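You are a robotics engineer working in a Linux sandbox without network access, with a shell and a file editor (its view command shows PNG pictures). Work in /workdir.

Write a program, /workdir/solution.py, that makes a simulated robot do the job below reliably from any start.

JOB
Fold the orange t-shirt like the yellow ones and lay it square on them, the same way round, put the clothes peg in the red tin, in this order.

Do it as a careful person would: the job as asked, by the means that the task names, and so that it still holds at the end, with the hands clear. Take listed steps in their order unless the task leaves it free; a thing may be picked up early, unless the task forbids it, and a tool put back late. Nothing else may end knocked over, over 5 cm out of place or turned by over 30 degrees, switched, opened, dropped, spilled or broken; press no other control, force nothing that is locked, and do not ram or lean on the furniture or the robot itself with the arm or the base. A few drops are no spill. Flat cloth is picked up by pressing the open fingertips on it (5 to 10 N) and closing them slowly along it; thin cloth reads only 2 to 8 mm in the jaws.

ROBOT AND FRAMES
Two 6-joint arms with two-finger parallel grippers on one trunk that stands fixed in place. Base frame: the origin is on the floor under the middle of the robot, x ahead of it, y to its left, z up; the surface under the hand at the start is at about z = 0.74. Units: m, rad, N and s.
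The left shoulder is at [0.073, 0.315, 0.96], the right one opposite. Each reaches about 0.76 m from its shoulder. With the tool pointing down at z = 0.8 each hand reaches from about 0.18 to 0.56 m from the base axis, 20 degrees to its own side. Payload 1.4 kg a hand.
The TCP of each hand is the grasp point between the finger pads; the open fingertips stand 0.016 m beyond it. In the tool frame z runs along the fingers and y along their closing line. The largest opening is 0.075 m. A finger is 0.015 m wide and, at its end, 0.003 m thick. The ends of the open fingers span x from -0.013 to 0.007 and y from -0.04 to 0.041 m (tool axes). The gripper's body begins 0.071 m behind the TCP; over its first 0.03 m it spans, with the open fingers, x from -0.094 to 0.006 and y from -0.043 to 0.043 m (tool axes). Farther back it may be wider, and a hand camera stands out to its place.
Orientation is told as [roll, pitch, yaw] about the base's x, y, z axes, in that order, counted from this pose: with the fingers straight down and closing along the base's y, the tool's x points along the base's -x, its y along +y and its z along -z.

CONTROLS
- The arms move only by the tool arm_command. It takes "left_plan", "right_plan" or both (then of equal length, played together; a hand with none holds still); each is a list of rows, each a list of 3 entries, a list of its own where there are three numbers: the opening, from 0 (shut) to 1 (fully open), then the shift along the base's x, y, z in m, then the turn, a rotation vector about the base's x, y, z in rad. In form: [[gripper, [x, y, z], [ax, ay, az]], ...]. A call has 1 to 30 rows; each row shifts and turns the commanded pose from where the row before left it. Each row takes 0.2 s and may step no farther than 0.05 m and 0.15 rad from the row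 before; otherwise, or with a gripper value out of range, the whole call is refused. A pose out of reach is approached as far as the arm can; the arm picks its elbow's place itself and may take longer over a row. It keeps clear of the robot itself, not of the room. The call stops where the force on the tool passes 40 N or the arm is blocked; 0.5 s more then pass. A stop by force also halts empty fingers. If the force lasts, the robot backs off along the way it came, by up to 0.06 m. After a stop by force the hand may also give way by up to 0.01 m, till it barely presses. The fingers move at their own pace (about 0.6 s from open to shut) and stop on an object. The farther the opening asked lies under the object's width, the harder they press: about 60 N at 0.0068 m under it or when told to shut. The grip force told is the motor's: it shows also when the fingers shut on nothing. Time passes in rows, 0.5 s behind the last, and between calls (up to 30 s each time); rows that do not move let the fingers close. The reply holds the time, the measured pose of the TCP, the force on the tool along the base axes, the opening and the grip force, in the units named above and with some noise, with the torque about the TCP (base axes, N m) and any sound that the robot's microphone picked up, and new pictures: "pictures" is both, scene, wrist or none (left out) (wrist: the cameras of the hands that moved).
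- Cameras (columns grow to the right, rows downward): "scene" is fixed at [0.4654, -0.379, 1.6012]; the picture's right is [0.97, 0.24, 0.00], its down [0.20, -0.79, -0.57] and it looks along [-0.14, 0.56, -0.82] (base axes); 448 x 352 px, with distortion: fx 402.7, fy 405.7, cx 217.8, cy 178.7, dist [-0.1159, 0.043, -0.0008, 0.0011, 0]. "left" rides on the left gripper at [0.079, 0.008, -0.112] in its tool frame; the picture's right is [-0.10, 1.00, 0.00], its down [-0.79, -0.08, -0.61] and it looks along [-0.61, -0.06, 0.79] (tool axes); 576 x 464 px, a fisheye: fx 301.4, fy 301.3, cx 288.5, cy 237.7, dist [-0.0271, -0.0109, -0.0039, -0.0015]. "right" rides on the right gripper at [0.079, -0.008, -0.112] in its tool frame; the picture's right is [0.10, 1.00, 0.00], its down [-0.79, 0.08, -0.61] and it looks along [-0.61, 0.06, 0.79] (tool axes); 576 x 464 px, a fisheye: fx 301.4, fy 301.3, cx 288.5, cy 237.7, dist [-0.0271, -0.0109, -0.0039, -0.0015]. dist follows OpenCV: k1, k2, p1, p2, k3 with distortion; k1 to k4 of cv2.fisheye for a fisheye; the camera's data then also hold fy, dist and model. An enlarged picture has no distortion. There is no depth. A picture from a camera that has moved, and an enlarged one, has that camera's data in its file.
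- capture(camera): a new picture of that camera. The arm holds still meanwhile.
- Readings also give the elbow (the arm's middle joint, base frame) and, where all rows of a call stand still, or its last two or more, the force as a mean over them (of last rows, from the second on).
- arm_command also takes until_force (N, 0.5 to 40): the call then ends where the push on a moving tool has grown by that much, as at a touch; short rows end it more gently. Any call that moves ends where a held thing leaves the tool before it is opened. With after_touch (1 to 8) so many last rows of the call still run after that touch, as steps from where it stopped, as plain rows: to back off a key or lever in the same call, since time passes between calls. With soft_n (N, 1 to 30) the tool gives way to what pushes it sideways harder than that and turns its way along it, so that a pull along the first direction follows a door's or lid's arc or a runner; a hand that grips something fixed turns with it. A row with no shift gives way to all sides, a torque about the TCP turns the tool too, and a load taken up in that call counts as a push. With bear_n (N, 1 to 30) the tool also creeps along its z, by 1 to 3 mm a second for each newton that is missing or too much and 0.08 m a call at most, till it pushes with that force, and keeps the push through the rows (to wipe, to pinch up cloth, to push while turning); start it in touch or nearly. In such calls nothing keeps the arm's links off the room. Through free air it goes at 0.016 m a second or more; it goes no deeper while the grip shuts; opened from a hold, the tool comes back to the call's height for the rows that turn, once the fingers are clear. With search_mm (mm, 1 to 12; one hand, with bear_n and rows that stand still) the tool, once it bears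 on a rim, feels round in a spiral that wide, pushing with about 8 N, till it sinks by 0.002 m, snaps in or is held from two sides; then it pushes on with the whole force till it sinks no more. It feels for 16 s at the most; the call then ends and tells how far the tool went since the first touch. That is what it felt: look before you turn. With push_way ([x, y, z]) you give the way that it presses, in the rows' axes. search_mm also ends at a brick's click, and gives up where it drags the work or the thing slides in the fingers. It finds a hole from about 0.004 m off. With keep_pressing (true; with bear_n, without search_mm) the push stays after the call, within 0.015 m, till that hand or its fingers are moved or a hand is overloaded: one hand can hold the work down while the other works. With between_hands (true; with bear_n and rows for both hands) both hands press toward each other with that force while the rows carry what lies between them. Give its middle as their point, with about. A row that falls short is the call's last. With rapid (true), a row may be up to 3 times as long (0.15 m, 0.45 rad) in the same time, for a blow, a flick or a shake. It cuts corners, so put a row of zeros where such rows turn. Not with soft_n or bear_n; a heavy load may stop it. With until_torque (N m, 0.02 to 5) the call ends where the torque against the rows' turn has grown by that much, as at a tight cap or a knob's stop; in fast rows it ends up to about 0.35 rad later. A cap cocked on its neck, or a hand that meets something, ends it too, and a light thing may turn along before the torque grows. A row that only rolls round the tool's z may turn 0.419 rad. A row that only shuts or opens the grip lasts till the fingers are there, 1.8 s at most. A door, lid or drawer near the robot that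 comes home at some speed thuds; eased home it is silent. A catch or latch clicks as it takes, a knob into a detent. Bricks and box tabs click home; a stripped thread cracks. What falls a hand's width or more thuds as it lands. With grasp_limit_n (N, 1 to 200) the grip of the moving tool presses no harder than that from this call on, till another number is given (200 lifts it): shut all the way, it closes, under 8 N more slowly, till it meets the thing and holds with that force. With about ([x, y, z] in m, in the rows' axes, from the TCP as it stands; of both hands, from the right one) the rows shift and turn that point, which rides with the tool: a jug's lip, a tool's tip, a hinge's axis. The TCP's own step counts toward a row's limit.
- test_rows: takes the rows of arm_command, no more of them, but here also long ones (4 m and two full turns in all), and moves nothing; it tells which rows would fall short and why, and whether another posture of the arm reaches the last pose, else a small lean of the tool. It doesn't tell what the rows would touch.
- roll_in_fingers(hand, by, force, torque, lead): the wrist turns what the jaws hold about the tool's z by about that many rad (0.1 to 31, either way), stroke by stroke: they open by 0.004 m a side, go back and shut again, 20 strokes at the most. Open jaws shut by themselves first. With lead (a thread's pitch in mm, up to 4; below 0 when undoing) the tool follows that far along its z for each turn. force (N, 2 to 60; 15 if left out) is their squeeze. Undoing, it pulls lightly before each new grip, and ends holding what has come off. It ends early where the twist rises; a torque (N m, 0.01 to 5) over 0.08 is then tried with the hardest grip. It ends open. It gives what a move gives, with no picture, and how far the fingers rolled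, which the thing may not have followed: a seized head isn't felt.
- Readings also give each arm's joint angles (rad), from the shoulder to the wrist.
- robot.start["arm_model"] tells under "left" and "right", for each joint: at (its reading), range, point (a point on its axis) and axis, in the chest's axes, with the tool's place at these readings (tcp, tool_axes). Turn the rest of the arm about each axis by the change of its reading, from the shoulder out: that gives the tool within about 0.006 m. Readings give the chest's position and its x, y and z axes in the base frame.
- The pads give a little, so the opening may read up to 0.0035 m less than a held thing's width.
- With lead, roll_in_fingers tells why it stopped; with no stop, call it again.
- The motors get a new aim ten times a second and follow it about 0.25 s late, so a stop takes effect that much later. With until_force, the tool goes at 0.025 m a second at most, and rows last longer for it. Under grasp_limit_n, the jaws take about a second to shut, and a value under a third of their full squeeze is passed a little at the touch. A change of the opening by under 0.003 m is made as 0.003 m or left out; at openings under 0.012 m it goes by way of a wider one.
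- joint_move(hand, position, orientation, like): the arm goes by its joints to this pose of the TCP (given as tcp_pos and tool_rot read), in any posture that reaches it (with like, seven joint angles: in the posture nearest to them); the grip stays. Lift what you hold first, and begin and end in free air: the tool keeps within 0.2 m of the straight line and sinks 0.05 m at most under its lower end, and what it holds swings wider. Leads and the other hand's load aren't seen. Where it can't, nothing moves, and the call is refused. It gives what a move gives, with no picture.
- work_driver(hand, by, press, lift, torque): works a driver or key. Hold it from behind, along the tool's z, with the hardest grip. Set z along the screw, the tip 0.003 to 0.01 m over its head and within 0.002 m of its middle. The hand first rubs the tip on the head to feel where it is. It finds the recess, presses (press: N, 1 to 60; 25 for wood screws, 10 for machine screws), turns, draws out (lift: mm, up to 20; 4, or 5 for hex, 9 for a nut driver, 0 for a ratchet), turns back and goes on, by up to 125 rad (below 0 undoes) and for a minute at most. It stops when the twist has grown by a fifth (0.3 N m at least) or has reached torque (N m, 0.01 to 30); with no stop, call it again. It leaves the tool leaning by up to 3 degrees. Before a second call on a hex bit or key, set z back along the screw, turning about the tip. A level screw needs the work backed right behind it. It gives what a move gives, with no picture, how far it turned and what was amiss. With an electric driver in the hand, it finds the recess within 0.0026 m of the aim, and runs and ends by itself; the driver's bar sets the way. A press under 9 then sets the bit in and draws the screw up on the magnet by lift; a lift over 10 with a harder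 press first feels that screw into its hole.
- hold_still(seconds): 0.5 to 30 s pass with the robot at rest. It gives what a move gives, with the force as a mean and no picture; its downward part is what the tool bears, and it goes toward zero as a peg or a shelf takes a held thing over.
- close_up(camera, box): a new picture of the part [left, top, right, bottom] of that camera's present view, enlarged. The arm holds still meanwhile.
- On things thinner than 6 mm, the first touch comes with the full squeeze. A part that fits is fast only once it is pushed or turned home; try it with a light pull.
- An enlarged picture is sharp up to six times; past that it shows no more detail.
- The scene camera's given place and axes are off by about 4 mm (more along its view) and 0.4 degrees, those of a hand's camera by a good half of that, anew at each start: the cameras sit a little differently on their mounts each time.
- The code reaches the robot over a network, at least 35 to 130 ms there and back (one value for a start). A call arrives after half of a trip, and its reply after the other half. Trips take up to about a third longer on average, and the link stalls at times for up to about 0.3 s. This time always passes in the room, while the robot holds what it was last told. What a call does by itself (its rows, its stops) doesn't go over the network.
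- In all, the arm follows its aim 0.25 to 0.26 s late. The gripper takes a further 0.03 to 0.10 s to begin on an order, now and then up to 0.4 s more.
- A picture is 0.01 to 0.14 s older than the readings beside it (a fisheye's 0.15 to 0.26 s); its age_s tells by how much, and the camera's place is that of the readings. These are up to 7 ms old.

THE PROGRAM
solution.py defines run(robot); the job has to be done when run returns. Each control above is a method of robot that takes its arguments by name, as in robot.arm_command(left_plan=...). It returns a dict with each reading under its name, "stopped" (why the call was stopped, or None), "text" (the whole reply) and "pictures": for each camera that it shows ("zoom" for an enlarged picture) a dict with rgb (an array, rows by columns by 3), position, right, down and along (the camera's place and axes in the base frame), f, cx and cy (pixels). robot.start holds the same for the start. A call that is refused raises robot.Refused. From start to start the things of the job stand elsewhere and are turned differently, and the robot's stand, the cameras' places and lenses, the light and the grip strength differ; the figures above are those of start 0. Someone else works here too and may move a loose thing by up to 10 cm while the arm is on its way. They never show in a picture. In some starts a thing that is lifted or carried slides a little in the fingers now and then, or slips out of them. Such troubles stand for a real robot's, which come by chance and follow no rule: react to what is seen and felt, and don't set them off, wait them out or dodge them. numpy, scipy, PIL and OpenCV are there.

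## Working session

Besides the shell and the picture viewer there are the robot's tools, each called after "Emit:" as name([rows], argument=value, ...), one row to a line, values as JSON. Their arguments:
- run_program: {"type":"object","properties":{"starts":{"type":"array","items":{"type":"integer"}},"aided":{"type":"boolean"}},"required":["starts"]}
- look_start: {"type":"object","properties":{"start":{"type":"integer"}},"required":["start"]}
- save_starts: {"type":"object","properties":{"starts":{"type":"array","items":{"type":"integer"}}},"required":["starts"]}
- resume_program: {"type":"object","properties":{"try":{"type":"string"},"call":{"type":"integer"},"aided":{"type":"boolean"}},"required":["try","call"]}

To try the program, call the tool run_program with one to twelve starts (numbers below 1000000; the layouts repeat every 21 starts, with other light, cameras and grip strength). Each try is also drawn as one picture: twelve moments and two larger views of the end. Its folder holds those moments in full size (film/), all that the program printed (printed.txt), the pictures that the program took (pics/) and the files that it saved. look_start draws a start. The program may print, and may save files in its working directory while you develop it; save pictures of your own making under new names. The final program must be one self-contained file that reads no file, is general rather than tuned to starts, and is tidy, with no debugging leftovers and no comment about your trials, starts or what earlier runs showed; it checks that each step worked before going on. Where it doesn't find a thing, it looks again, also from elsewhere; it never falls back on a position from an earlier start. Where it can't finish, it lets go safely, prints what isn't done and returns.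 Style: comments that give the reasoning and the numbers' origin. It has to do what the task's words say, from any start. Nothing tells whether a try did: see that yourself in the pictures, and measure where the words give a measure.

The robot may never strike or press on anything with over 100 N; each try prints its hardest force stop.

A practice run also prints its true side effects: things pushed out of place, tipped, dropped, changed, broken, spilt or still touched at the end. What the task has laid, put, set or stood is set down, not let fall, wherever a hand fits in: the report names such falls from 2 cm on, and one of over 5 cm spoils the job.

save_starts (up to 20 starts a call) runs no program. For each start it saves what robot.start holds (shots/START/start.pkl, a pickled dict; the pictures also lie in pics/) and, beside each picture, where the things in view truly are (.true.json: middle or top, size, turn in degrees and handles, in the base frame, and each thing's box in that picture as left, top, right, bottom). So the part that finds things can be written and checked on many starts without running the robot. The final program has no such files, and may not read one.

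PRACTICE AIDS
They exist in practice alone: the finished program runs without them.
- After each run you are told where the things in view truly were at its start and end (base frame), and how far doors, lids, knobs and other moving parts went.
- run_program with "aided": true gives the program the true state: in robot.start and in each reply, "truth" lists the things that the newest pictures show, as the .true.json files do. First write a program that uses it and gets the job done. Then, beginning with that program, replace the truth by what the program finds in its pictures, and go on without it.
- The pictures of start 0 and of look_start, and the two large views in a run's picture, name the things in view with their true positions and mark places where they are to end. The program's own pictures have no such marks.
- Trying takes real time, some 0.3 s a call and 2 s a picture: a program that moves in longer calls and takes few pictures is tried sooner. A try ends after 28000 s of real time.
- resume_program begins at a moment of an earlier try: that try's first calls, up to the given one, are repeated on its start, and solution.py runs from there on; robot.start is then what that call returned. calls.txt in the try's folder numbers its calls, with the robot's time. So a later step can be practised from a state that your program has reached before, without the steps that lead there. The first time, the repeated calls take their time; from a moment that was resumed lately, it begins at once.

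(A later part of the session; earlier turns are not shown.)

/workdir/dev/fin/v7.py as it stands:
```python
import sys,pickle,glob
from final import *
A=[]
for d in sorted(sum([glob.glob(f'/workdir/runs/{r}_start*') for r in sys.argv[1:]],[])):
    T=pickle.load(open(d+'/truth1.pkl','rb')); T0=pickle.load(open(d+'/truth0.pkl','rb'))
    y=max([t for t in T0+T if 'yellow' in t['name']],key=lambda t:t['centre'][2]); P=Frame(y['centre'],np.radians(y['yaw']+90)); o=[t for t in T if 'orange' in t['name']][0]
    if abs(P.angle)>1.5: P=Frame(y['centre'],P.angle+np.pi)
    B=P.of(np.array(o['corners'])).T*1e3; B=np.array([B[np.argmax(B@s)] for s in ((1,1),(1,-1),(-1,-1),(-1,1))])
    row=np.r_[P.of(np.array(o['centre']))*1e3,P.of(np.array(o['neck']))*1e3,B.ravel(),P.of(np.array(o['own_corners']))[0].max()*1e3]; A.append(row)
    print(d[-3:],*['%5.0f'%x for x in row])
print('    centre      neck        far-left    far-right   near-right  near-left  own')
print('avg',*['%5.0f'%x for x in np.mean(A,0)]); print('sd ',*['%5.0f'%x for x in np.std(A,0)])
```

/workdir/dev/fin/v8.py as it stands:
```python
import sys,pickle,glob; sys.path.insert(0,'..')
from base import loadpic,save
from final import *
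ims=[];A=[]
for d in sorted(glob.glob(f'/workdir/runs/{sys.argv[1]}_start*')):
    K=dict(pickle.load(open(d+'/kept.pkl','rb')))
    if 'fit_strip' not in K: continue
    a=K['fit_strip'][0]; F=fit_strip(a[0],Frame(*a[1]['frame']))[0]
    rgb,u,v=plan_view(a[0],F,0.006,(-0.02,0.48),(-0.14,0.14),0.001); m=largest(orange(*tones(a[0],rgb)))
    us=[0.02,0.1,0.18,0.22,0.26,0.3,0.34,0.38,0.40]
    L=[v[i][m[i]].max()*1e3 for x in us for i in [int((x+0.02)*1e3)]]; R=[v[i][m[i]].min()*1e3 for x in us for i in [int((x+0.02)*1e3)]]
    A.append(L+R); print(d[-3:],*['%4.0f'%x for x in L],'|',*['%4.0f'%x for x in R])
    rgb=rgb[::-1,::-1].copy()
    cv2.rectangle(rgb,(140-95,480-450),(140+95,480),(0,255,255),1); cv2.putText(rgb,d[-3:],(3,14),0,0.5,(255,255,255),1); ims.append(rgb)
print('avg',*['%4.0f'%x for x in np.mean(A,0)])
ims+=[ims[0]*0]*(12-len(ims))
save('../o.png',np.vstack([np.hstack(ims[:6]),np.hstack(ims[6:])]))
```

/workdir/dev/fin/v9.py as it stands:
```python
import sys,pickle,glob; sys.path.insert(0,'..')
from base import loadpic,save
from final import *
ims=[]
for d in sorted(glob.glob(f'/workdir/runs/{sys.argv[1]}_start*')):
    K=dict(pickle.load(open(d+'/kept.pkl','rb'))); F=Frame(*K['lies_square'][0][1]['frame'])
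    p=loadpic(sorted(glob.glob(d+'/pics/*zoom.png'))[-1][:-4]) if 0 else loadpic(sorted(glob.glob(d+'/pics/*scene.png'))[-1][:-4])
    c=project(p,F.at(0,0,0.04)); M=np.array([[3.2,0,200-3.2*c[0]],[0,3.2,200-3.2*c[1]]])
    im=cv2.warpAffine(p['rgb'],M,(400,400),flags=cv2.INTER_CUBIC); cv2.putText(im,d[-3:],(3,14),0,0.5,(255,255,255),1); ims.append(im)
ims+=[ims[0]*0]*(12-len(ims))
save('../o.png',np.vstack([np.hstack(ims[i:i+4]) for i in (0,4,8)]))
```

Emit:
run_program(starts=[336,337,338,339,340,341,342,343,344,345,346,347], aided=true)

```text
start 336: the program ran to its end; ended at 186 s after 90 calls; force stops 0; side effects: none; picture: runs/032_start336/film.png
truly, at the start (base frame, m): orange t-shirt middle [0.459, -0.08, 0.742], its own corners (two of the hem, then the upper outer ends) [[0.212, 0.061, 0.742], [0.246, -0.27, 0.742], [0.599, -0.319, 0.743], [0.547, 0.182, 0.743]], the middle of its top edge [0.661, -0.06, 0.742], 100% lying open; clothes peg middle [0.518, 0.334, 0.747], turned -96.0 degrees; peg tin top [0.615, 0.255, 0.744], turned -107.0 degrees; folded yellow t-shirt middle [0.304, 0.364, 0.771], turned -80.0 degrees; folded yellow t-shirt middle [0.318, 0.364, 0.75], turned -83.0 degrees
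truly, at the end (base frame, m): orange t-shirt middle [0.299, 0.364, 0.795], its own corners (two of the hem, then the upper outer ends) [[0.373, 0.391, 0.795], [0.391, 0.355, 0.791], [0.347, 0.401, 0.795], [0.37, 0.319, 0.806]], the middle of its top edge [0.413, 0.368, 0.783], 28% lying open; clothes peg middle [0.518, 0.334, 0.747], turned -96.0 degrees; peg tin top [0.615, 0.255, 0.744], turned -107.0 degrees; gable with a hole middle [0.245, -0.535, 0.777], turned 0.0 degrees; porch post middle [0.24, -0.475, 0.764], turned -90.0 degrees; porch post middle [0.32, -0.475, 0.764], turned -90.0 degrees; long plain log middle [0.245, -0.595, 0.75], turned 0.0 degrees; long green log middle [0.245, -0.645, 0.75], turned 0.0 degrees; plain gable middle [0.425, -0.535, 0.777], turned 0.0 degrees; long plain log middle [0.245, -0.695, 0.75], turned 0.0 degrees; chimney middle [0.42, -0.475, 0.759], turned -90.0 degrees; long green log middle [0.425, -0.595, 0.75], turned 0.0 degrees; long plain log middle [0.245, -0.745, 0.75], turned 0.0 degrees; long plain log middle [0.425, -0.645, 0.75], turned 0.0 degrees; long plain log middle [0.425, -0.695, 0.75], turned 0.0 degrees; folded yellow t-shirt middle [0.304, 0.364, 0.771], turned -80.0 degrees
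The shirt is on the pile and the peg is in the tin.

start 337: the program ran to its end; ended at 178 s after 90 calls; force stops 0; side effects: none; picture: runs/032_start337/film.png
truly, at the start (base frame, m): orange t-shirt middle [0.497, -0.113, 0.742], its own corners (two of the hem, then the upper outer ends) [[0.288, 0.081, 0.742], [0.247, -0.249, 0.742], [0.579, -0.377, 0.743], [0.642, 0.123, 0.743]], the middle of its top edge [0.698, -0.138, 0.742], 100% lying open; clothes peg middle [0.537, 0.368, 0.747], turned -89.0 degrees; peg tin top [0.653, 0.319, 0.744], turned -67.0 degrees; folded yellow t-shirt middle [0.341, 0.342, 0.771], turned -106.0 degrees; folded yellow t-shirt middle [0.348, 0.332, 0.75], turned -109.0 degrees
truly, at the end (base frame, m): orange t-shirt middle [0.334, 0.344, 0.795], its own corners (two of the hem, then the upper outer ends) [[0.426, 0.354, 0.79], [0.403, 0.295, 0.786], [0.391, 0.345, 0.79], [0.363, 0.28, 0.806]], the middle of its top edge [0.448, 0.323, 0.783], 28% lying open; clothes peg middle [0.537, 0.368, 0.747], turned -89.0 degrees; peg tin top [0.653, 0.319, 0.744], turned -67.0 degrees; porch post middle [0.29, -0.525, 0.764], turned -90.0 degrees; gable with a hole middle [0.295, -0.585, 0.777], turned 0.0 degrees; porch post middle [0.37, -0.525, 0.764], turned -90.0 degrees; long plain log middle [0.295, -0.645, 0.75], turned 0.0 degrees; long green log middle [0.295, -0.695, 0.75], turned 0.0 degrees; chimney middle [0.47, -0.525, 0.759], turned -90.0 degrees; long plain log middle [0.295, -0.745, 0.75], turned 0.0 degrees; plain gable middle [0.475, -0.585, 0.777], turned 0.0 degrees; long green log middle [0.475, -0.645, 0.75], turned 0.0 degrees; long plain log middle [0.295, -0.795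, 0.75], turned 0.0 degrees; folded yellow t-shirt middle [0.341, 0.342, 0.771], turned -106.0 degrees; long plain log middle [0.475, -0.695, 0.75], turned 0.0 degrees; folded yellow t-shirt middle [0.348, 0.332, 0.75], turned -109.0 degrees
The shirt is on the pile and the peg is in the tin.

start 338: the program ran to its end; ended at 175 s after 90 calls; force stops 0; side effects: none; picture: runs/032_start338/film.png
truly, at the start (base frame, m): orange t-shirt middle [0.44, -0.093, 0.742], its own corners (two of the hem, then the upper outer ends) [[0.171, 0.002, 0.742], [0.264, -0.318, 0.742], [0.621, -0.303, 0.743], [0.479, 0.181, 0.743]], the middle of its top edge [0.635, -0.036, 0.742], 100% lying open; clothes peg middle [0.53, 0.397, 0.747], turned 87.0 degrees; peg tin top [0.693, 0.199, 0.744], turned -83.0 degrees; folded yellow t-shirt middle [0.284, 0.352, 0.771], turned -89.0 degrees; folded yellow t-shirt middle [0.295, 0.344, 0.75], turned -92.0 degrees
truly, at the end (base frame, m): orange t-shirt middle [0.279, 0.354, 0.796], its own corners (two of the hem, then the upper outer ends) [[0.373, 0.386, 0.79], [0.368, 0.323, 0.79], [0.326, 0.396, 0.794], [0.342, 0.312, 0.803]], the middle of its top edge [0.39, 0.352, 0.783], 27% lying open; clothes peg middle [0.53, 0.397, 0.747], turned 87.0 degrees; peg tin top [0.693, 0.199, 0.744], turned -83.0 degrees; porch post middle [0.24, -0.525, 0.764], turned -90.0 degrees; gable with a hole middle [0.245, -0.585, 0.777], turned 0.0 degrees; porch post middle [0.32, -0.525, 0.764], turned -90.0 degrees; long plain log middle [0.245, -0.645, 0.75], turned 0.0 degrees; long green log middle [0.245, -0.695, 0.75], turned 0.0 degrees; chimney middle [0.42, -0.525, 0.759], turned -90.0 degrees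; plain gable middle [0.425, -0.585, 0.777], turned 0.0 degrees; long plain log middle [0.245, -0.745, 0.75], turned 0.0 degrees; long green log middle [0.425, -0.645, 0.75], turned 0.0 degrees; folded yellow t-shirt middle [0.284, 0.352, 0.771], turned -89.0 degrees; long plain log middle [0.425, -0.695, 0.75], turned 0.0 degrees; folded yellow t-shirt middle [0.295, 0.344, 0.75], turned -92.0 degrees; long plain log middle [0.245, -0.795, 0.75], turned 0.0 degrees
The shirt is on the pile and the peg is in the tin.

start 339: the program ran to its end; ended at 190 s after 90 calls; force stops 0; side effects: none; picture: runs/032_start339/film.png
truly, at the start (base frame, m): orange t-shirt middle [0.41, -0.187, 0.742], its own corners (two of the hem, then the upper outer ends) [[0.176, -0.024, 0.742], [0.181, -0.357, 0.742], [0.529, -0.437, 0.742], [0.521, 0.067, 0.743]], the middle of its top edge [0.613, -0.184, 0.742], 100% lying open; clothes peg middle [0.474, 0.278, 0.747], turned -90.0 degrees; peg tin top [0.592, 0.255, 0.744], turned -65.0 degrees; folded yellow t-shirt middle [0.292, 0.279, 0.771], turned -79.0 degrees; folded yellow t-shirt middle [0.305, 0.279, 0.75], turned -82.0 degrees
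truly, at the end (base frame, m): orange t-shirt middle [0.294, 0.28, 0.795], its own corners (two of the hem, then the upper outer ends) [[0.399, 0.349, 0.785], [0.385, 0.258, 0.789], [0.353, 0.315, 0.788], [0.342, 0.23, 0.814]], the middle of its top edge [0.407, 0.298, 0.785], 27% lying open; clothes peg middle [0.474, 0.278, 0.747], turned -90.0 degrees; peg tin top [0.592, 0.255, 0.744], turned -65.0 degrees; porch post middle [0.24, -0.575, 0.764], turned -90.0 degrees; porch post middle [0.32, -0.575, 0.764], turned -90.0 degrees; gable with a hole middle [0.245, -0.635, 0.777], turned 0.0 degrees; long plain log middle [0.245, -0.695, 0.75], turned 0.0 degrees; chimney middle [0.42, -0.575, 0.759], turned -90.0 degrees; plain gable middle [0.425, -0.635, 0.777], turned 0.0 degrees; long green log middle [0.245, -0.745, 0.75], turned 0.0 degrees; long green log middle [0.425, -0.695, 0.75], turned 0.0 degrees; long plain log middle [0.245, -0.795, 0.75], turned 0.0 degrees; long plain log middle [0.425, -0.745, 0.75], turned 0.0 degrees; long plain log middle [0.245, -0.845, 0.75], turned 0.0 degrees; folded yellow t-shirt middle [0.292, 0.279, 0.771], turned -79.0 degrees; long plain log middle [0.425, -0.795, 0.75], turned 0.0 degrees
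The shirt is on the pile and the peg is in the tin.

start 340: the program ran to its end; ended at 172 s after 90 calls; force stops 0; side effects: none; picture: runs/032_start340/film.png
truly, at the start (base frame, m): orange t-shirt middle [0.492, -0.098, 0.742], its own corners (two of the hem, then the upper outer ends) [[0.234, 0.025, 0.742], [0.294, -0.303, 0.742], [0.65, -0.326, 0.743], [0.56, 0.171, 0.743]], the middle of its top edge [0.692, -0.062, 0.742], 100% lying open; clothes peg middle [0.515, 0.396, 0.747], turned -73.0 degrees; peg tin top [0.668, 0.339, 0.744], turned -112.0 degrees; folded yellow t-shirt middle [0.336, 0.309, 0.771], turned -88.0 degrees; folded yellow t-shirt middle [0.347, 0.302, 0.75], turned -90.0 degrees
truly, at the end (base frame, m): orange t-shirt middle [0.334, 0.302, 0.797], its own corners (two of the hem, then the upper outer ends) [[0.412, 0.331, 0.791], [0.4, 0.297, 0.791], [0.371, 0.338, 0.794], [0.386, 0.24, 0.804]], the middle of its top edge [0.453, 0.304, 0.78], 26% lying open; clothes peg middle [0.515, 0.396, 0.747], turned -73.0 degrees; peg tin top [0.668, 0.339, 0.744], turned -112.0 degrees; gable with a hole middle [0.295, -0.535, 0.777], turned 0.0 degrees; porch post middle [0.29, -0.475, 0.764], turned -90.0 degrees; long plain log middle [0.295, -0.595, 0.75], turned 0.0 degrees; long green log middle [0.295, -0.645, 0.75], turned 0.0 degrees; porch post middle [0.37, -0.475, 0.764], turned -90.0 degrees; long plain log middle [0.295, -0.695, 0.75], turned 0.0 degrees; long plain log middle [0.295, -0.745, 0.75], turned 0.0 degrees; plain gable middle [0.475, -0.535, 0.777], turned 0.0 degrees; chimney middle [0.47, -0.475, 0.759], turned -90.0 degrees; long green log middle [0.475, -0.595,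 0.75], turned 0.0 degrees; long plain log middle [0.475, -0.645, 0.75], turned 0.0 degrees; folded yellow t-shirt middle [0.336, 0.309, 0.771], turned -88.0 degrees; long plain log middle [0.475, -0.695, 0.75], turned 0.0 degrees
The shirt is on the pile and the peg is in the tin.

start 341: the program ran to its end; ended at 175 s after 91 calls; force stops 0; side effects: none; picture: runs/032_start341/film.png
truly, at the start (base frame, m): orange t-shirt middle [0.446, -0.208, 0.742], its own corners (two of the hem, then the upper outer ends) [[0.185, -0.092, 0.742], [0.253, -0.418, 0.742], [0.61, -0.431, 0.743], [0.507, 0.063, 0.743]], the middle of its top edge [0.645, -0.166, 0.742], 100% lying open; clothes peg middle [0.502, 0.163, 0.747], turned -103.0 degrees; peg tin top [0.635, 0.218, 0.744], turned -68.0 degrees; folded yellow t-shirt middle [0.286, 0.307, 0.771], turned -95.0 degrees; folded yellow t-shirt middle [0.295, 0.294, 0.75], turned -98.0 degrees
truly, at the end (base frame, m): orange t-shirt middle [0.283, 0.298, 0.794], its own corners (two of the hem, then the upper outer ends) [[0.401, 0.33, 0.793], [0.384, 0.242, 0.79], [0.342, 0.312, 0.791], [0.319, 0.243, 0.798]], the middle of its top edge [0.39, 0.307, 0.794], 27% lying open; clothes peg middle [0.502, 0.163, 0.747], turned -103.0 degrees; peg tin top [0.635, 0.218, 0.744], turned -68.0 degrees; porch post middle [0.24, -0.575, 0.764], turned -90.0 degrees; porch post middle [0.32, -0.575, 0.764], turned -90.0 degrees; gable with a hole middle [0.245, -0.635, 0.777], turned 0.0 degrees; chimney middle [0.42, -0.575, 0.759], turned -90.0 degrees; long plain log middle [0.245, -0.695, 0.75], turned 0.0 degrees; plain gable middle [0.425, -0.635, 0.777], turned 0.0 degrees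; long green log middle [0.245, -0.745, 0.75], turned 0.0 degrees; long green log middle [0.425, -0.695, 0.75], turned 0.0 degrees; long plain log middle [0.245, -0.795, 0.75], turned 0.0 degrees; folded yellow t-shirt middle [0.286, 0.307, 0.771], turned -95.0 degrees; long plain log middle [0.425, -0.745, 0.75], turned 0.0 degrees; folded yellow t-shirt middle [0.295, 0.294, 0.75], turned -98.0 degrees; long plain log middle [0.245, -0.845, 0.75], turned 0.0 degrees
The shirt is on the pile and the peg is in the tin.

start 342: the program ran to its end; ended at 173 s after 90 calls; force stops 0; side effects: none; picture: runs/032_start342/film.png
truly, at the start (base frame, m): orange t-shirt middle [0.45, -0.177, 0.742], its own corners (two of the hem, then the upper outer ends) [[0.209, -0.025, 0.742], [0.229, -0.357, 0.742], [0.58, -0.421, 0.743], [0.549, 0.082, 0.743]], the middle of its top edge [0.653, -0.164, 0.742], 100% lying open; clothes peg middle [0.486, 0.206, 0.747], turned -89.0 degrees; peg tin top [0.637, 0.212, 0.744], turned -99.0 degrees; folded yellow t-shirt middle [0.305, 0.282, 0.771], turned -82.0 degrees; folded yellow t-shirt middle [0.319, 0.281, 0.75], turned -84.0 degrees; red tin middle [0.637, 0.212, 0.76], turned -99.0 degrees
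truly, at the end (base frame, m): orange t-shirt middle [0.304, 0.273, 0.798], its own corners (two of the hem, then the upper outer ends) [[0.388, 0.301, 0.793], [0.393, 0.262, 0.787], [0.347, 0.271, 0.794], [0.346, 0.23, 0.81]], the middle of its top edge [0.421, 0.273, 0.782], 24% lying open; clothes peg middle [0.486, 0.206, 0.747], turned -89.0 degrees; peg tin top [0.637, 0.212, 0.744], turned -99.0 degrees; porch post middle [0.24, -0.575, 0.764], turned -90.0 degrees; porch post middle [0.32, -0.575, 0.764], turned -90.0 degrees; gable with a hole middle [0.245, -0.635, 0.777], turned 0.0 degrees; long plain log middle [0.245, -0.695, 0.75], turned 0.0 degrees; chimney middle [0.42, -0.575, 0.759], turned -90.0 degrees; plain gable middle [0.425, -0.635, 0.777], turned 0.0 degrees; long green log middle [0.245, -0.745, 0.75], turned 0.0 degrees; long green log middle [0.425, -0.695, 0.75], turned 0.0 degrees; long plain log middle [0.245, -0.795, 0.75], turned 0.0 degrees; long plain log middle [0.425, -0.745, 0.75], turned 0.0 degrees; folded yellow t-shirt middle [0.305, 0.282, 0.771], turned -82.0 degrees; long plain log middle [0.245, -0.845, 0.75], turned 0.0 degrees; long plain log middle [0.425, -0.795, 0.75], turned 0.0 degrees
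The shirt is on the pile and the peg is in the tin.

start 343: the program ran to its end; ended at 177 s after 90 calls; force stops 0; side effects: none; picture: runs/032_start343/film.png
truly, at the start (base frame, m): orange t-shirt middle [0.46, -0.157, 0.742], its own corners (two of the hem, then the upper outer ends) [[0.235, 0.017, 0.742], [0.223, -0.315, 0.742], [0.566, -0.413, 0.743], [0.583, 0.091, 0.742]], the middle of its top edge [0.663, -0.164, 0.742], 100% lying open; clothes peg middle [0.524, 0.334, 0.747], turned -87.0 degrees; peg tin top [0.736, 0.279, 0.744], turned -86.0 degrees; folded yellow t-shirt middle [0.356, 0.293, 0.771], turned -84.0 degrees; folded yellow t-shirt middle [0.369, 0.291, 0.75], turned -86.0 degrees
truly, at the end (base frame, m): orange t-shirt middle [0.353, 0.288, 0.796], its own corners (two of the hem, then the upper outer ends) [[0.44, 0.312, 0.789], [0.426, 0.256, 0.787], [0.411, 0.312, 0.798], [0.413, 0.243, 0.817]], the middle of its top edge [0.467, 0.3, 0.783], 28% lying open; clothes peg middle [0.524, 0.334, 0.747], turned -87.0 degrees; peg tin top [0.736, 0.279, 0.744], turned -86.0 degrees; porch post middle [0.29, -0.525, 0.764], turned -90.0 degrees; gable with a hole middle [0.295, -0.585, 0.777], turned 0.0 degrees; porch post middle [0.37, -0.525, 0.764], turned -90.0 degrees; long plain log middle [0.295, -0.645, 0.75], turned 0.0 degrees; long green log middle [0.295, -0.695, 0.75], turned 0.0 degrees; chimney middle [0.47, -0.525, 0.759], turned -90.0 degrees; long plain log middle [0.295, -0.745, 0.75], turned 0.0 degrees; plain gable middle [0.475, -0.585, 0.777], turned 0.0 degrees; long green log middle [0.475, -0.645, 0.75], turned 0.0 degrees; long plain log middle [0.295, -0.795,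 0.75], turned 0.0 degrees; long plain log middle [0.475, -0.695, 0.75], turned 0.0 degrees; folded yellow t-shirt middle [0.356, 0.293, 0.771], turned -84.0 degrees; long plain log middle [0.475, -0.745, 0.75], turned 0.0 degrees
The shirt is on the pile and the peg is in the tin.

start 344: the program ran to its end; ended at 188 s after 90 calls; force stops 0; side effects: none; picture: runs/032_start344/film.png
truly, at the start (base frame, m): orange t-shirt middle [0.458, -0.14, 0.742], its own corners (two of the hem, then the upper outer ends) [[0.218, 0.014, 0.742], [0.236, -0.318, 0.742], [0.586, -0.386, 0.743], [0.559, 0.118, 0.743]], the middle of its top edge [0.661, -0.129, 0.742], 100% lying open; clothes peg middle [0.554, 0.269, 0.747], turned -76.0 degrees; peg tin top [0.667, 0.286, 0.744], turned -72.0 degrees; folded yellow t-shirt middle [0.347, 0.293, 0.771], turned -92.0 degrees; folded yellow t-shirt middle [0.357, 0.283, 0.75], turned -94.0 degrees
truly, at the end (base frame, m): orange t-shirt middle [0.344, 0.287, 0.797], its own corners (two of the hem, then the upper outer ends) [[0.441, 0.325, 0.789], [0.436, 0.257, 0.786], [0.395, 0.243, 0.8], [0.379, 0.222, 0.809]], the middle of its top edge [0.458, 0.286, 0.782], 25% lying open; clothes peg middle [0.554, 0.269, 0.747], turned -76.0 degrees; peg tin top [0.667, 0.286, 0.744], turned -72.0 degrees; porch post middle [0.29, -0.525, 0.764], turned -90.0 degrees; gable with a hole middle [0.295, -0.585, 0.777], turned 0.0 degrees; porch post middle [0.37, -0.525, 0.764], turned -90.0 degrees; long plain log middle [0.295, -0.645, 0.75], turned 0.0 degrees; long green log middle [0.295, -0.695, 0.75], turned 0.0 degrees; long plain log middle [0.295, -0.745, 0.75], turned 0.0 degrees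; chimney middle [0.47, -0.525, 0.759], turned -90.0 degrees; plain gable middle [0.475, -0.585, 0.777], turned 0.0 degrees; long green log middle [0.475, -0.645, 0.75], turned 0.0 degrees; long plain log middle [0.295, -0.795, 0.75], turned 0.0 degrees; long plain log middle [0.475, -0.695, 0.75], turned 0.0 degrees; folded yellow t-shirt middle [0.347, 0.293, 0.771], turned -92.0 degrees; long plain log middle [0.475, -0.745, 0.75], turned 0.0 degrees
The shirt is on the pile and the peg is in the tin.

start 345: the program ran to its end; ended at 174 s after 91 calls; force stops 0; side effects: none; picture: runs/032_start345/film.png
truly, at the start (base frame, m): orange t-shirt middle [0.428, -0.172, 0.742], its own corners (two of the hem, then the upper outer ends) [[0.189, -0.017, 0.742], [0.205, -0.349, 0.742], [0.554, -0.418, 0.743], [0.53, 0.086, 0.743]], the middle of its top edge [0.631, -0.162, 0.742], 100% lying open; clothes peg middle [0.514, 0.224, 0.747], turned -95.0 degrees; peg tin top [0.643, 0.215, 0.744], turned -57.0 degrees; folded yellow t-shirt middle [0.304, 0.319, 0.771], turned -83.0 degrees; folded yellow t-shirt middle [0.317, 0.317, 0.75], turned -86.0 degrees
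truly, at the end (base frame, m): orange t-shirt middle [0.297, 0.323, 0.796], its own corners (two of the hem, then the upper outer ends) [[0.381, 0.343, 0.796], [0.368, 0.302, 0.791], [0.355, 0.347, 0.789], [0.349, 0.276, 0.806]], the middle of its top edge [0.403, 0.341, 0.783], 27% lying open; clothes peg middle [0.514, 0.224, 0.747], turned -95.0 degrees; peg tin top [0.643, 0.215, 0.744], turned -57.0 degrees; porch post middle [0.24, -0.525, 0.764], turned -90.0 degrees; gable with a hole middle [0.245, -0.585, 0.777], turned 0.0 degrees; porch post middle [0.32, -0.525, 0.764], turned -90.0 degrees; long plain log middle [0.245, -0.645, 0.75], turned 0.0 degrees; long green log middle [0.245, -0.695, 0.75], turned 0.0 degrees; chimney middle [0.42, -0.525, 0.759], turned -90.0 degrees; plain gable middle [0.425, -0.585, 0.777], turned 0.0 degrees; long plain log middle [0.245, -0.745, 0.75], turned 0.0 degrees; long green log middle [0.425, -0.645, 0.75], turned 0.0 degrees; long plain log middle [0.245, -0.795, 0.75], turned 0.0 degrees; long plain log middle [0.425, -0.695, 0.75], turned 0.0 degrees; folded yellow t-shirt middle [0.304, 0.319, 0.771], turned -83.0 degrees; long plain log middle [0.425, -0.745, 0.75], turned 0.0 degrees
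The shirt is on the pile and the peg is in the tin.

start 346: the program ran to its end; ended at 177 s after 90 calls; force stops 0; side effects: none; picture: runs/032_start346/film.png
truly, at the start (base frame, m): orange t-shirt middle [0.43, -0.207, 0.742], its own corners (two of the hem, then the upper outer ends) [[0.182, -0.066, 0.742], [0.218, -0.397, 0.742], [0.571, -0.446, 0.743], [0.517, 0.056, 0.743]], the middle of its top edge [0.632, -0.186, 0.742], 100% lying open; clothes peg middle [0.485, 0.236, 0.747], turned -95.0 degrees; peg tin top [0.586, 0.319, 0.744], turned -68.0 degrees; folded yellow t-shirt middle [0.291, 0.293, 0.771], turned -96.0 degrees; folded yellow t-shirt middle [0.3, 0.279, 0.75], turned -98.0 degrees; red tin middle [0.586, 0.319, 0.76], turned -68.0 degrees
truly, at the end (base frame, m): orange t-shirt middle [0.284, 0.297, 0.794], its own corners (two of the hem, then the upper outer ends) [[0.38, 0.327, 0.788], [0.368, 0.266, 0.791], [0.343, 0.294, 0.786], [0.327, 0.243, 0.796]], the middle of its top edge [0.396, 0.284, 0.783], 27% lying open; clothes peg middle [0.485, 0.236, 0.747], turned -95.0 degrees; peg tin top [0.586, 0.319, 0.744], turned -68.0 degrees; porch post middle [0.24, -0.575, 0.764], turned -90.0 degrees; gable with a hole middle [0.245, -0.635, 0.777], turned 0.0 degrees; porch post middle [0.32, -0.575, 0.764], turned -90.0 degrees; long plain log middle [0.245, -0.695, 0.75], turned 0.0 degrees; chimney middle [0.42, -0.575, 0.759], turned -90.0 degrees; long green log middle [0.245, -0.745, 0.75], turned 0.0 degrees; plain gable middle [0.425, -0.635, 0.777], turned 0.0 degrees; long plain log middle [0.245, -0.795, 0.75], turned 0.0 degrees; long green log middle [0.425, -0.695, 0.75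], turned 0.0 degrees; folded yellow t-shirt middle [0.291, 0.293, 0.771], turned -96.0 degrees; long plain log middle [0.425, -0.745, 0.75], turned 0.0 degrees; long plain log middle [0.245, -0.845, 0.75], turned 0.0 degrees; folded yellow t-shirt middle [0.3, 0.279, 0.75], turned -98.0 degrees
The shirt is on the pile and the peg is in the tin.

start 347: the program ran to its end; ended at 176 s after 90 calls; force stops 0; side effects: none; picture: runs/032_start347/film.png
truly, at the start (base frame, m): orange t-shirt middle [0.503, -0.158, 0.742], its own corners (two of the hem, then the upper outer ends) [[0.224, -0.1, 0.742], [0.358, -0.404, 0.742], [0.709, -0.343, 0.743], [0.506, 0.119, 0.743]], the middle of its top edge [0.688, -0.077, 0.742], 100% lying open; clothes peg middle [0.539, 0.258, 0.747], turned -83.0 degrees; peg tin top [0.679, 0.31, 0.744], turned -94.0 degrees; folded yellow t-shirt middle [0.314, 0.307, 0.771], turned -93.0 degrees; folded yellow t-shirt middle [0.324, 0.296, 0.75], turned -95.0 degrees
truly, at the end (base frame, m): orange t-shirt middle [0.312, 0.298, 0.796], its own corners (two of the hem, then the upper outer ends) [[0.409, 0.316, 0.79], [0.39, 0.25, 0.793], [0.358, 0.269, 0.798], [0.35, 0.232, 0.799]], the middle of its top edge [0.425, 0.294, 0.782], 25% lying open; clothes peg middle [0.539, 0.258, 0.747], turned -83.0 degrees; peg tin top [0.679, 0.31, 0.744], turned -94.0 degrees; porch post middle [0.29, -0.525, 0.764], turned -90.0 degrees; gable with a hole middle [0.295, -0.585, 0.777], turned 0.0 degrees; porch post middle [0.37, -0.525, 0.764], turned -90.0 degrees; long plain log middle [0.295, -0.645, 0.75], turned 0.0 degrees; long green log middle [0.295, -0.695, 0.75], turned 0.0 degrees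; long plain log middle [0.295, -0.745, 0.75], turned 0.0 degrees; chimney middle [0.47, -0.525, 0.759], turned -90.0 degrees; plain gable middle [0.475, -0.585, 0.777], turned 0.0 degrees; long plain log middle [0.295, -0.795, 0.75], turned 0.0 degrees; folded yellow t-shirt middle [0.314, 0.307, 0.771], turned -93.0 degrees; long plain log middle [0.475, -0.695, 0.75], turned 0.0 degrees; folded yellow t-shirt middle [0.324, 0.296, 0.75], turned -95.0 degrees; long plain log middle [0.475, -0.745, 0.75], turned 0.0 degrees
The shirt is on the pile and the peg is in the tin.
```

```bash
cd /workdir/dev/fin; grep -H VAR /workdir/runs/032_*/log.txt | sed 's/.*start//; s/.log.txt:VAR//' | tr '\n' ';'; echo; python3 s1.py 032 2>/dev/null; python3 v7.py 032; python3 v6.py 032 >/dev/null; cp ../o.png ../o1.png; python3 v8.py 032 > /dev/null; cp ../o.png ../o2.png; python3 v9.py 032; cp ../o.png ../o3.png
```

```text
336 B;337 B;338 B;339 A;340 A;341 B;342 A;343 B;344 A;345 B;346 A;347 A;
032 336 L 0 w  176  173  170  sun->L,R  101   69  packet far   95  -97 w  192 sun->L,R  124   68 near   94  -85 u  107 -111
032 337 L 1 w  185  178  178  sun->L,R  nan  nan  packet far  101  -87 w  188 sun->L,R  126   62 near   90  -90 u  106 -110
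032 338 L 2 w  171  173  174  sun->L,R  nan  nan  packet far  101 -101 w  202 sun->L,R  124   78 near   92  -87 u  103 -106
032 339 L 3 w  174  178  179  sun->L,R  111   68  packet far   94 -111 w  205 sun->L,R  118   87 near   92  -88 u  120 -102
032 340 L 4 w  182  170  172  sun->L,R  112   60  packet far   84  -92 w  176 sun->L,R  125   51 near   81  -93 u  112 -106
032 341 L 5 w  179  182  184  sun->L,R  nan  nan  packet far   99 -117 w  216 sun->L,R  nan  nan near   84 -102 u  108 -102
032 342 L 6 w  172  159  145  sun->L,R  nan  nan  packet far   78  -95 w  173 sun->L,R  126   47 near   82  -84 u  112 -106
032 343 L 7 w  179  170  178  sun->L,R  104   74  packet far   88 -113 w  201 sun->L,R  nan  nan near   91  -89 u  111 -105
032 344 L 8 w  182  164  152  sun->L,R  101   51  packet far   85  -90 w  175 sun->L,R  120   55 near   86  -86 u  107 -106
032 345 L 9 w  173  176  183  sun->L,R  nan  nan  packet far   97  -93 w  190 sun->L,R  nan  nan near  100  -81 u  107 -104
032 346 L10 w  180  178  178  sun->L,R  102   77  packet far  100  -93 w  193 sun->L,R  126   67 near   91  -90 u  105 -107
032 347 L11 w  171  160  147  sun->L,R  nan  nan  packet far   83  -97 w  180 sun->L,R  118   62 near   80  -84 u  108 -104
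336    -5     1   108   -15   107    85    98   -94  -110   -81  -101    85    84
337    -7    -0   108    11    98    99   116   -69   -98   -90  -110    85    78
338    -5     2   106    -2   101    97    99   -82  -101   -73  -100    84    90
339     2     1   117    -3   114    87   110   -77  -101   -68   -86    91   118
340    -2    -7   117    -9   110    79   120   -87   -97   -92   -96    67    77
341    -2    -9   104     9    91    95    79  -105   -97   -94  -102    74   113
342    -2    -9   114   -25   118    63   123   -76  -105   -76   -87    79    85
343    -4    -5   111    -5   111    84    83   -97   -98   -98  -100    85    86
344    -3    -6   111    -3   106    84   116   -74   -95   -85  -100    73    93
345    -6     5   101    10   104    93   103   -82  -107   -73   -92   101    79
346    -7     3   105     2   100   101    96   -84  -105   -80  -102    83    85
347    -2    -9   112    -7   105    81   108   -87   -95   -73   -93    74    94
    centre      neck        far-left    far-right   near-right  near-left  own
avg    -4    -3   109    -3   105    87   104   -85  -101   -82   -97    82    90
sd      3     5     5    10     7    10    13    10     5     9     6     9    12
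```

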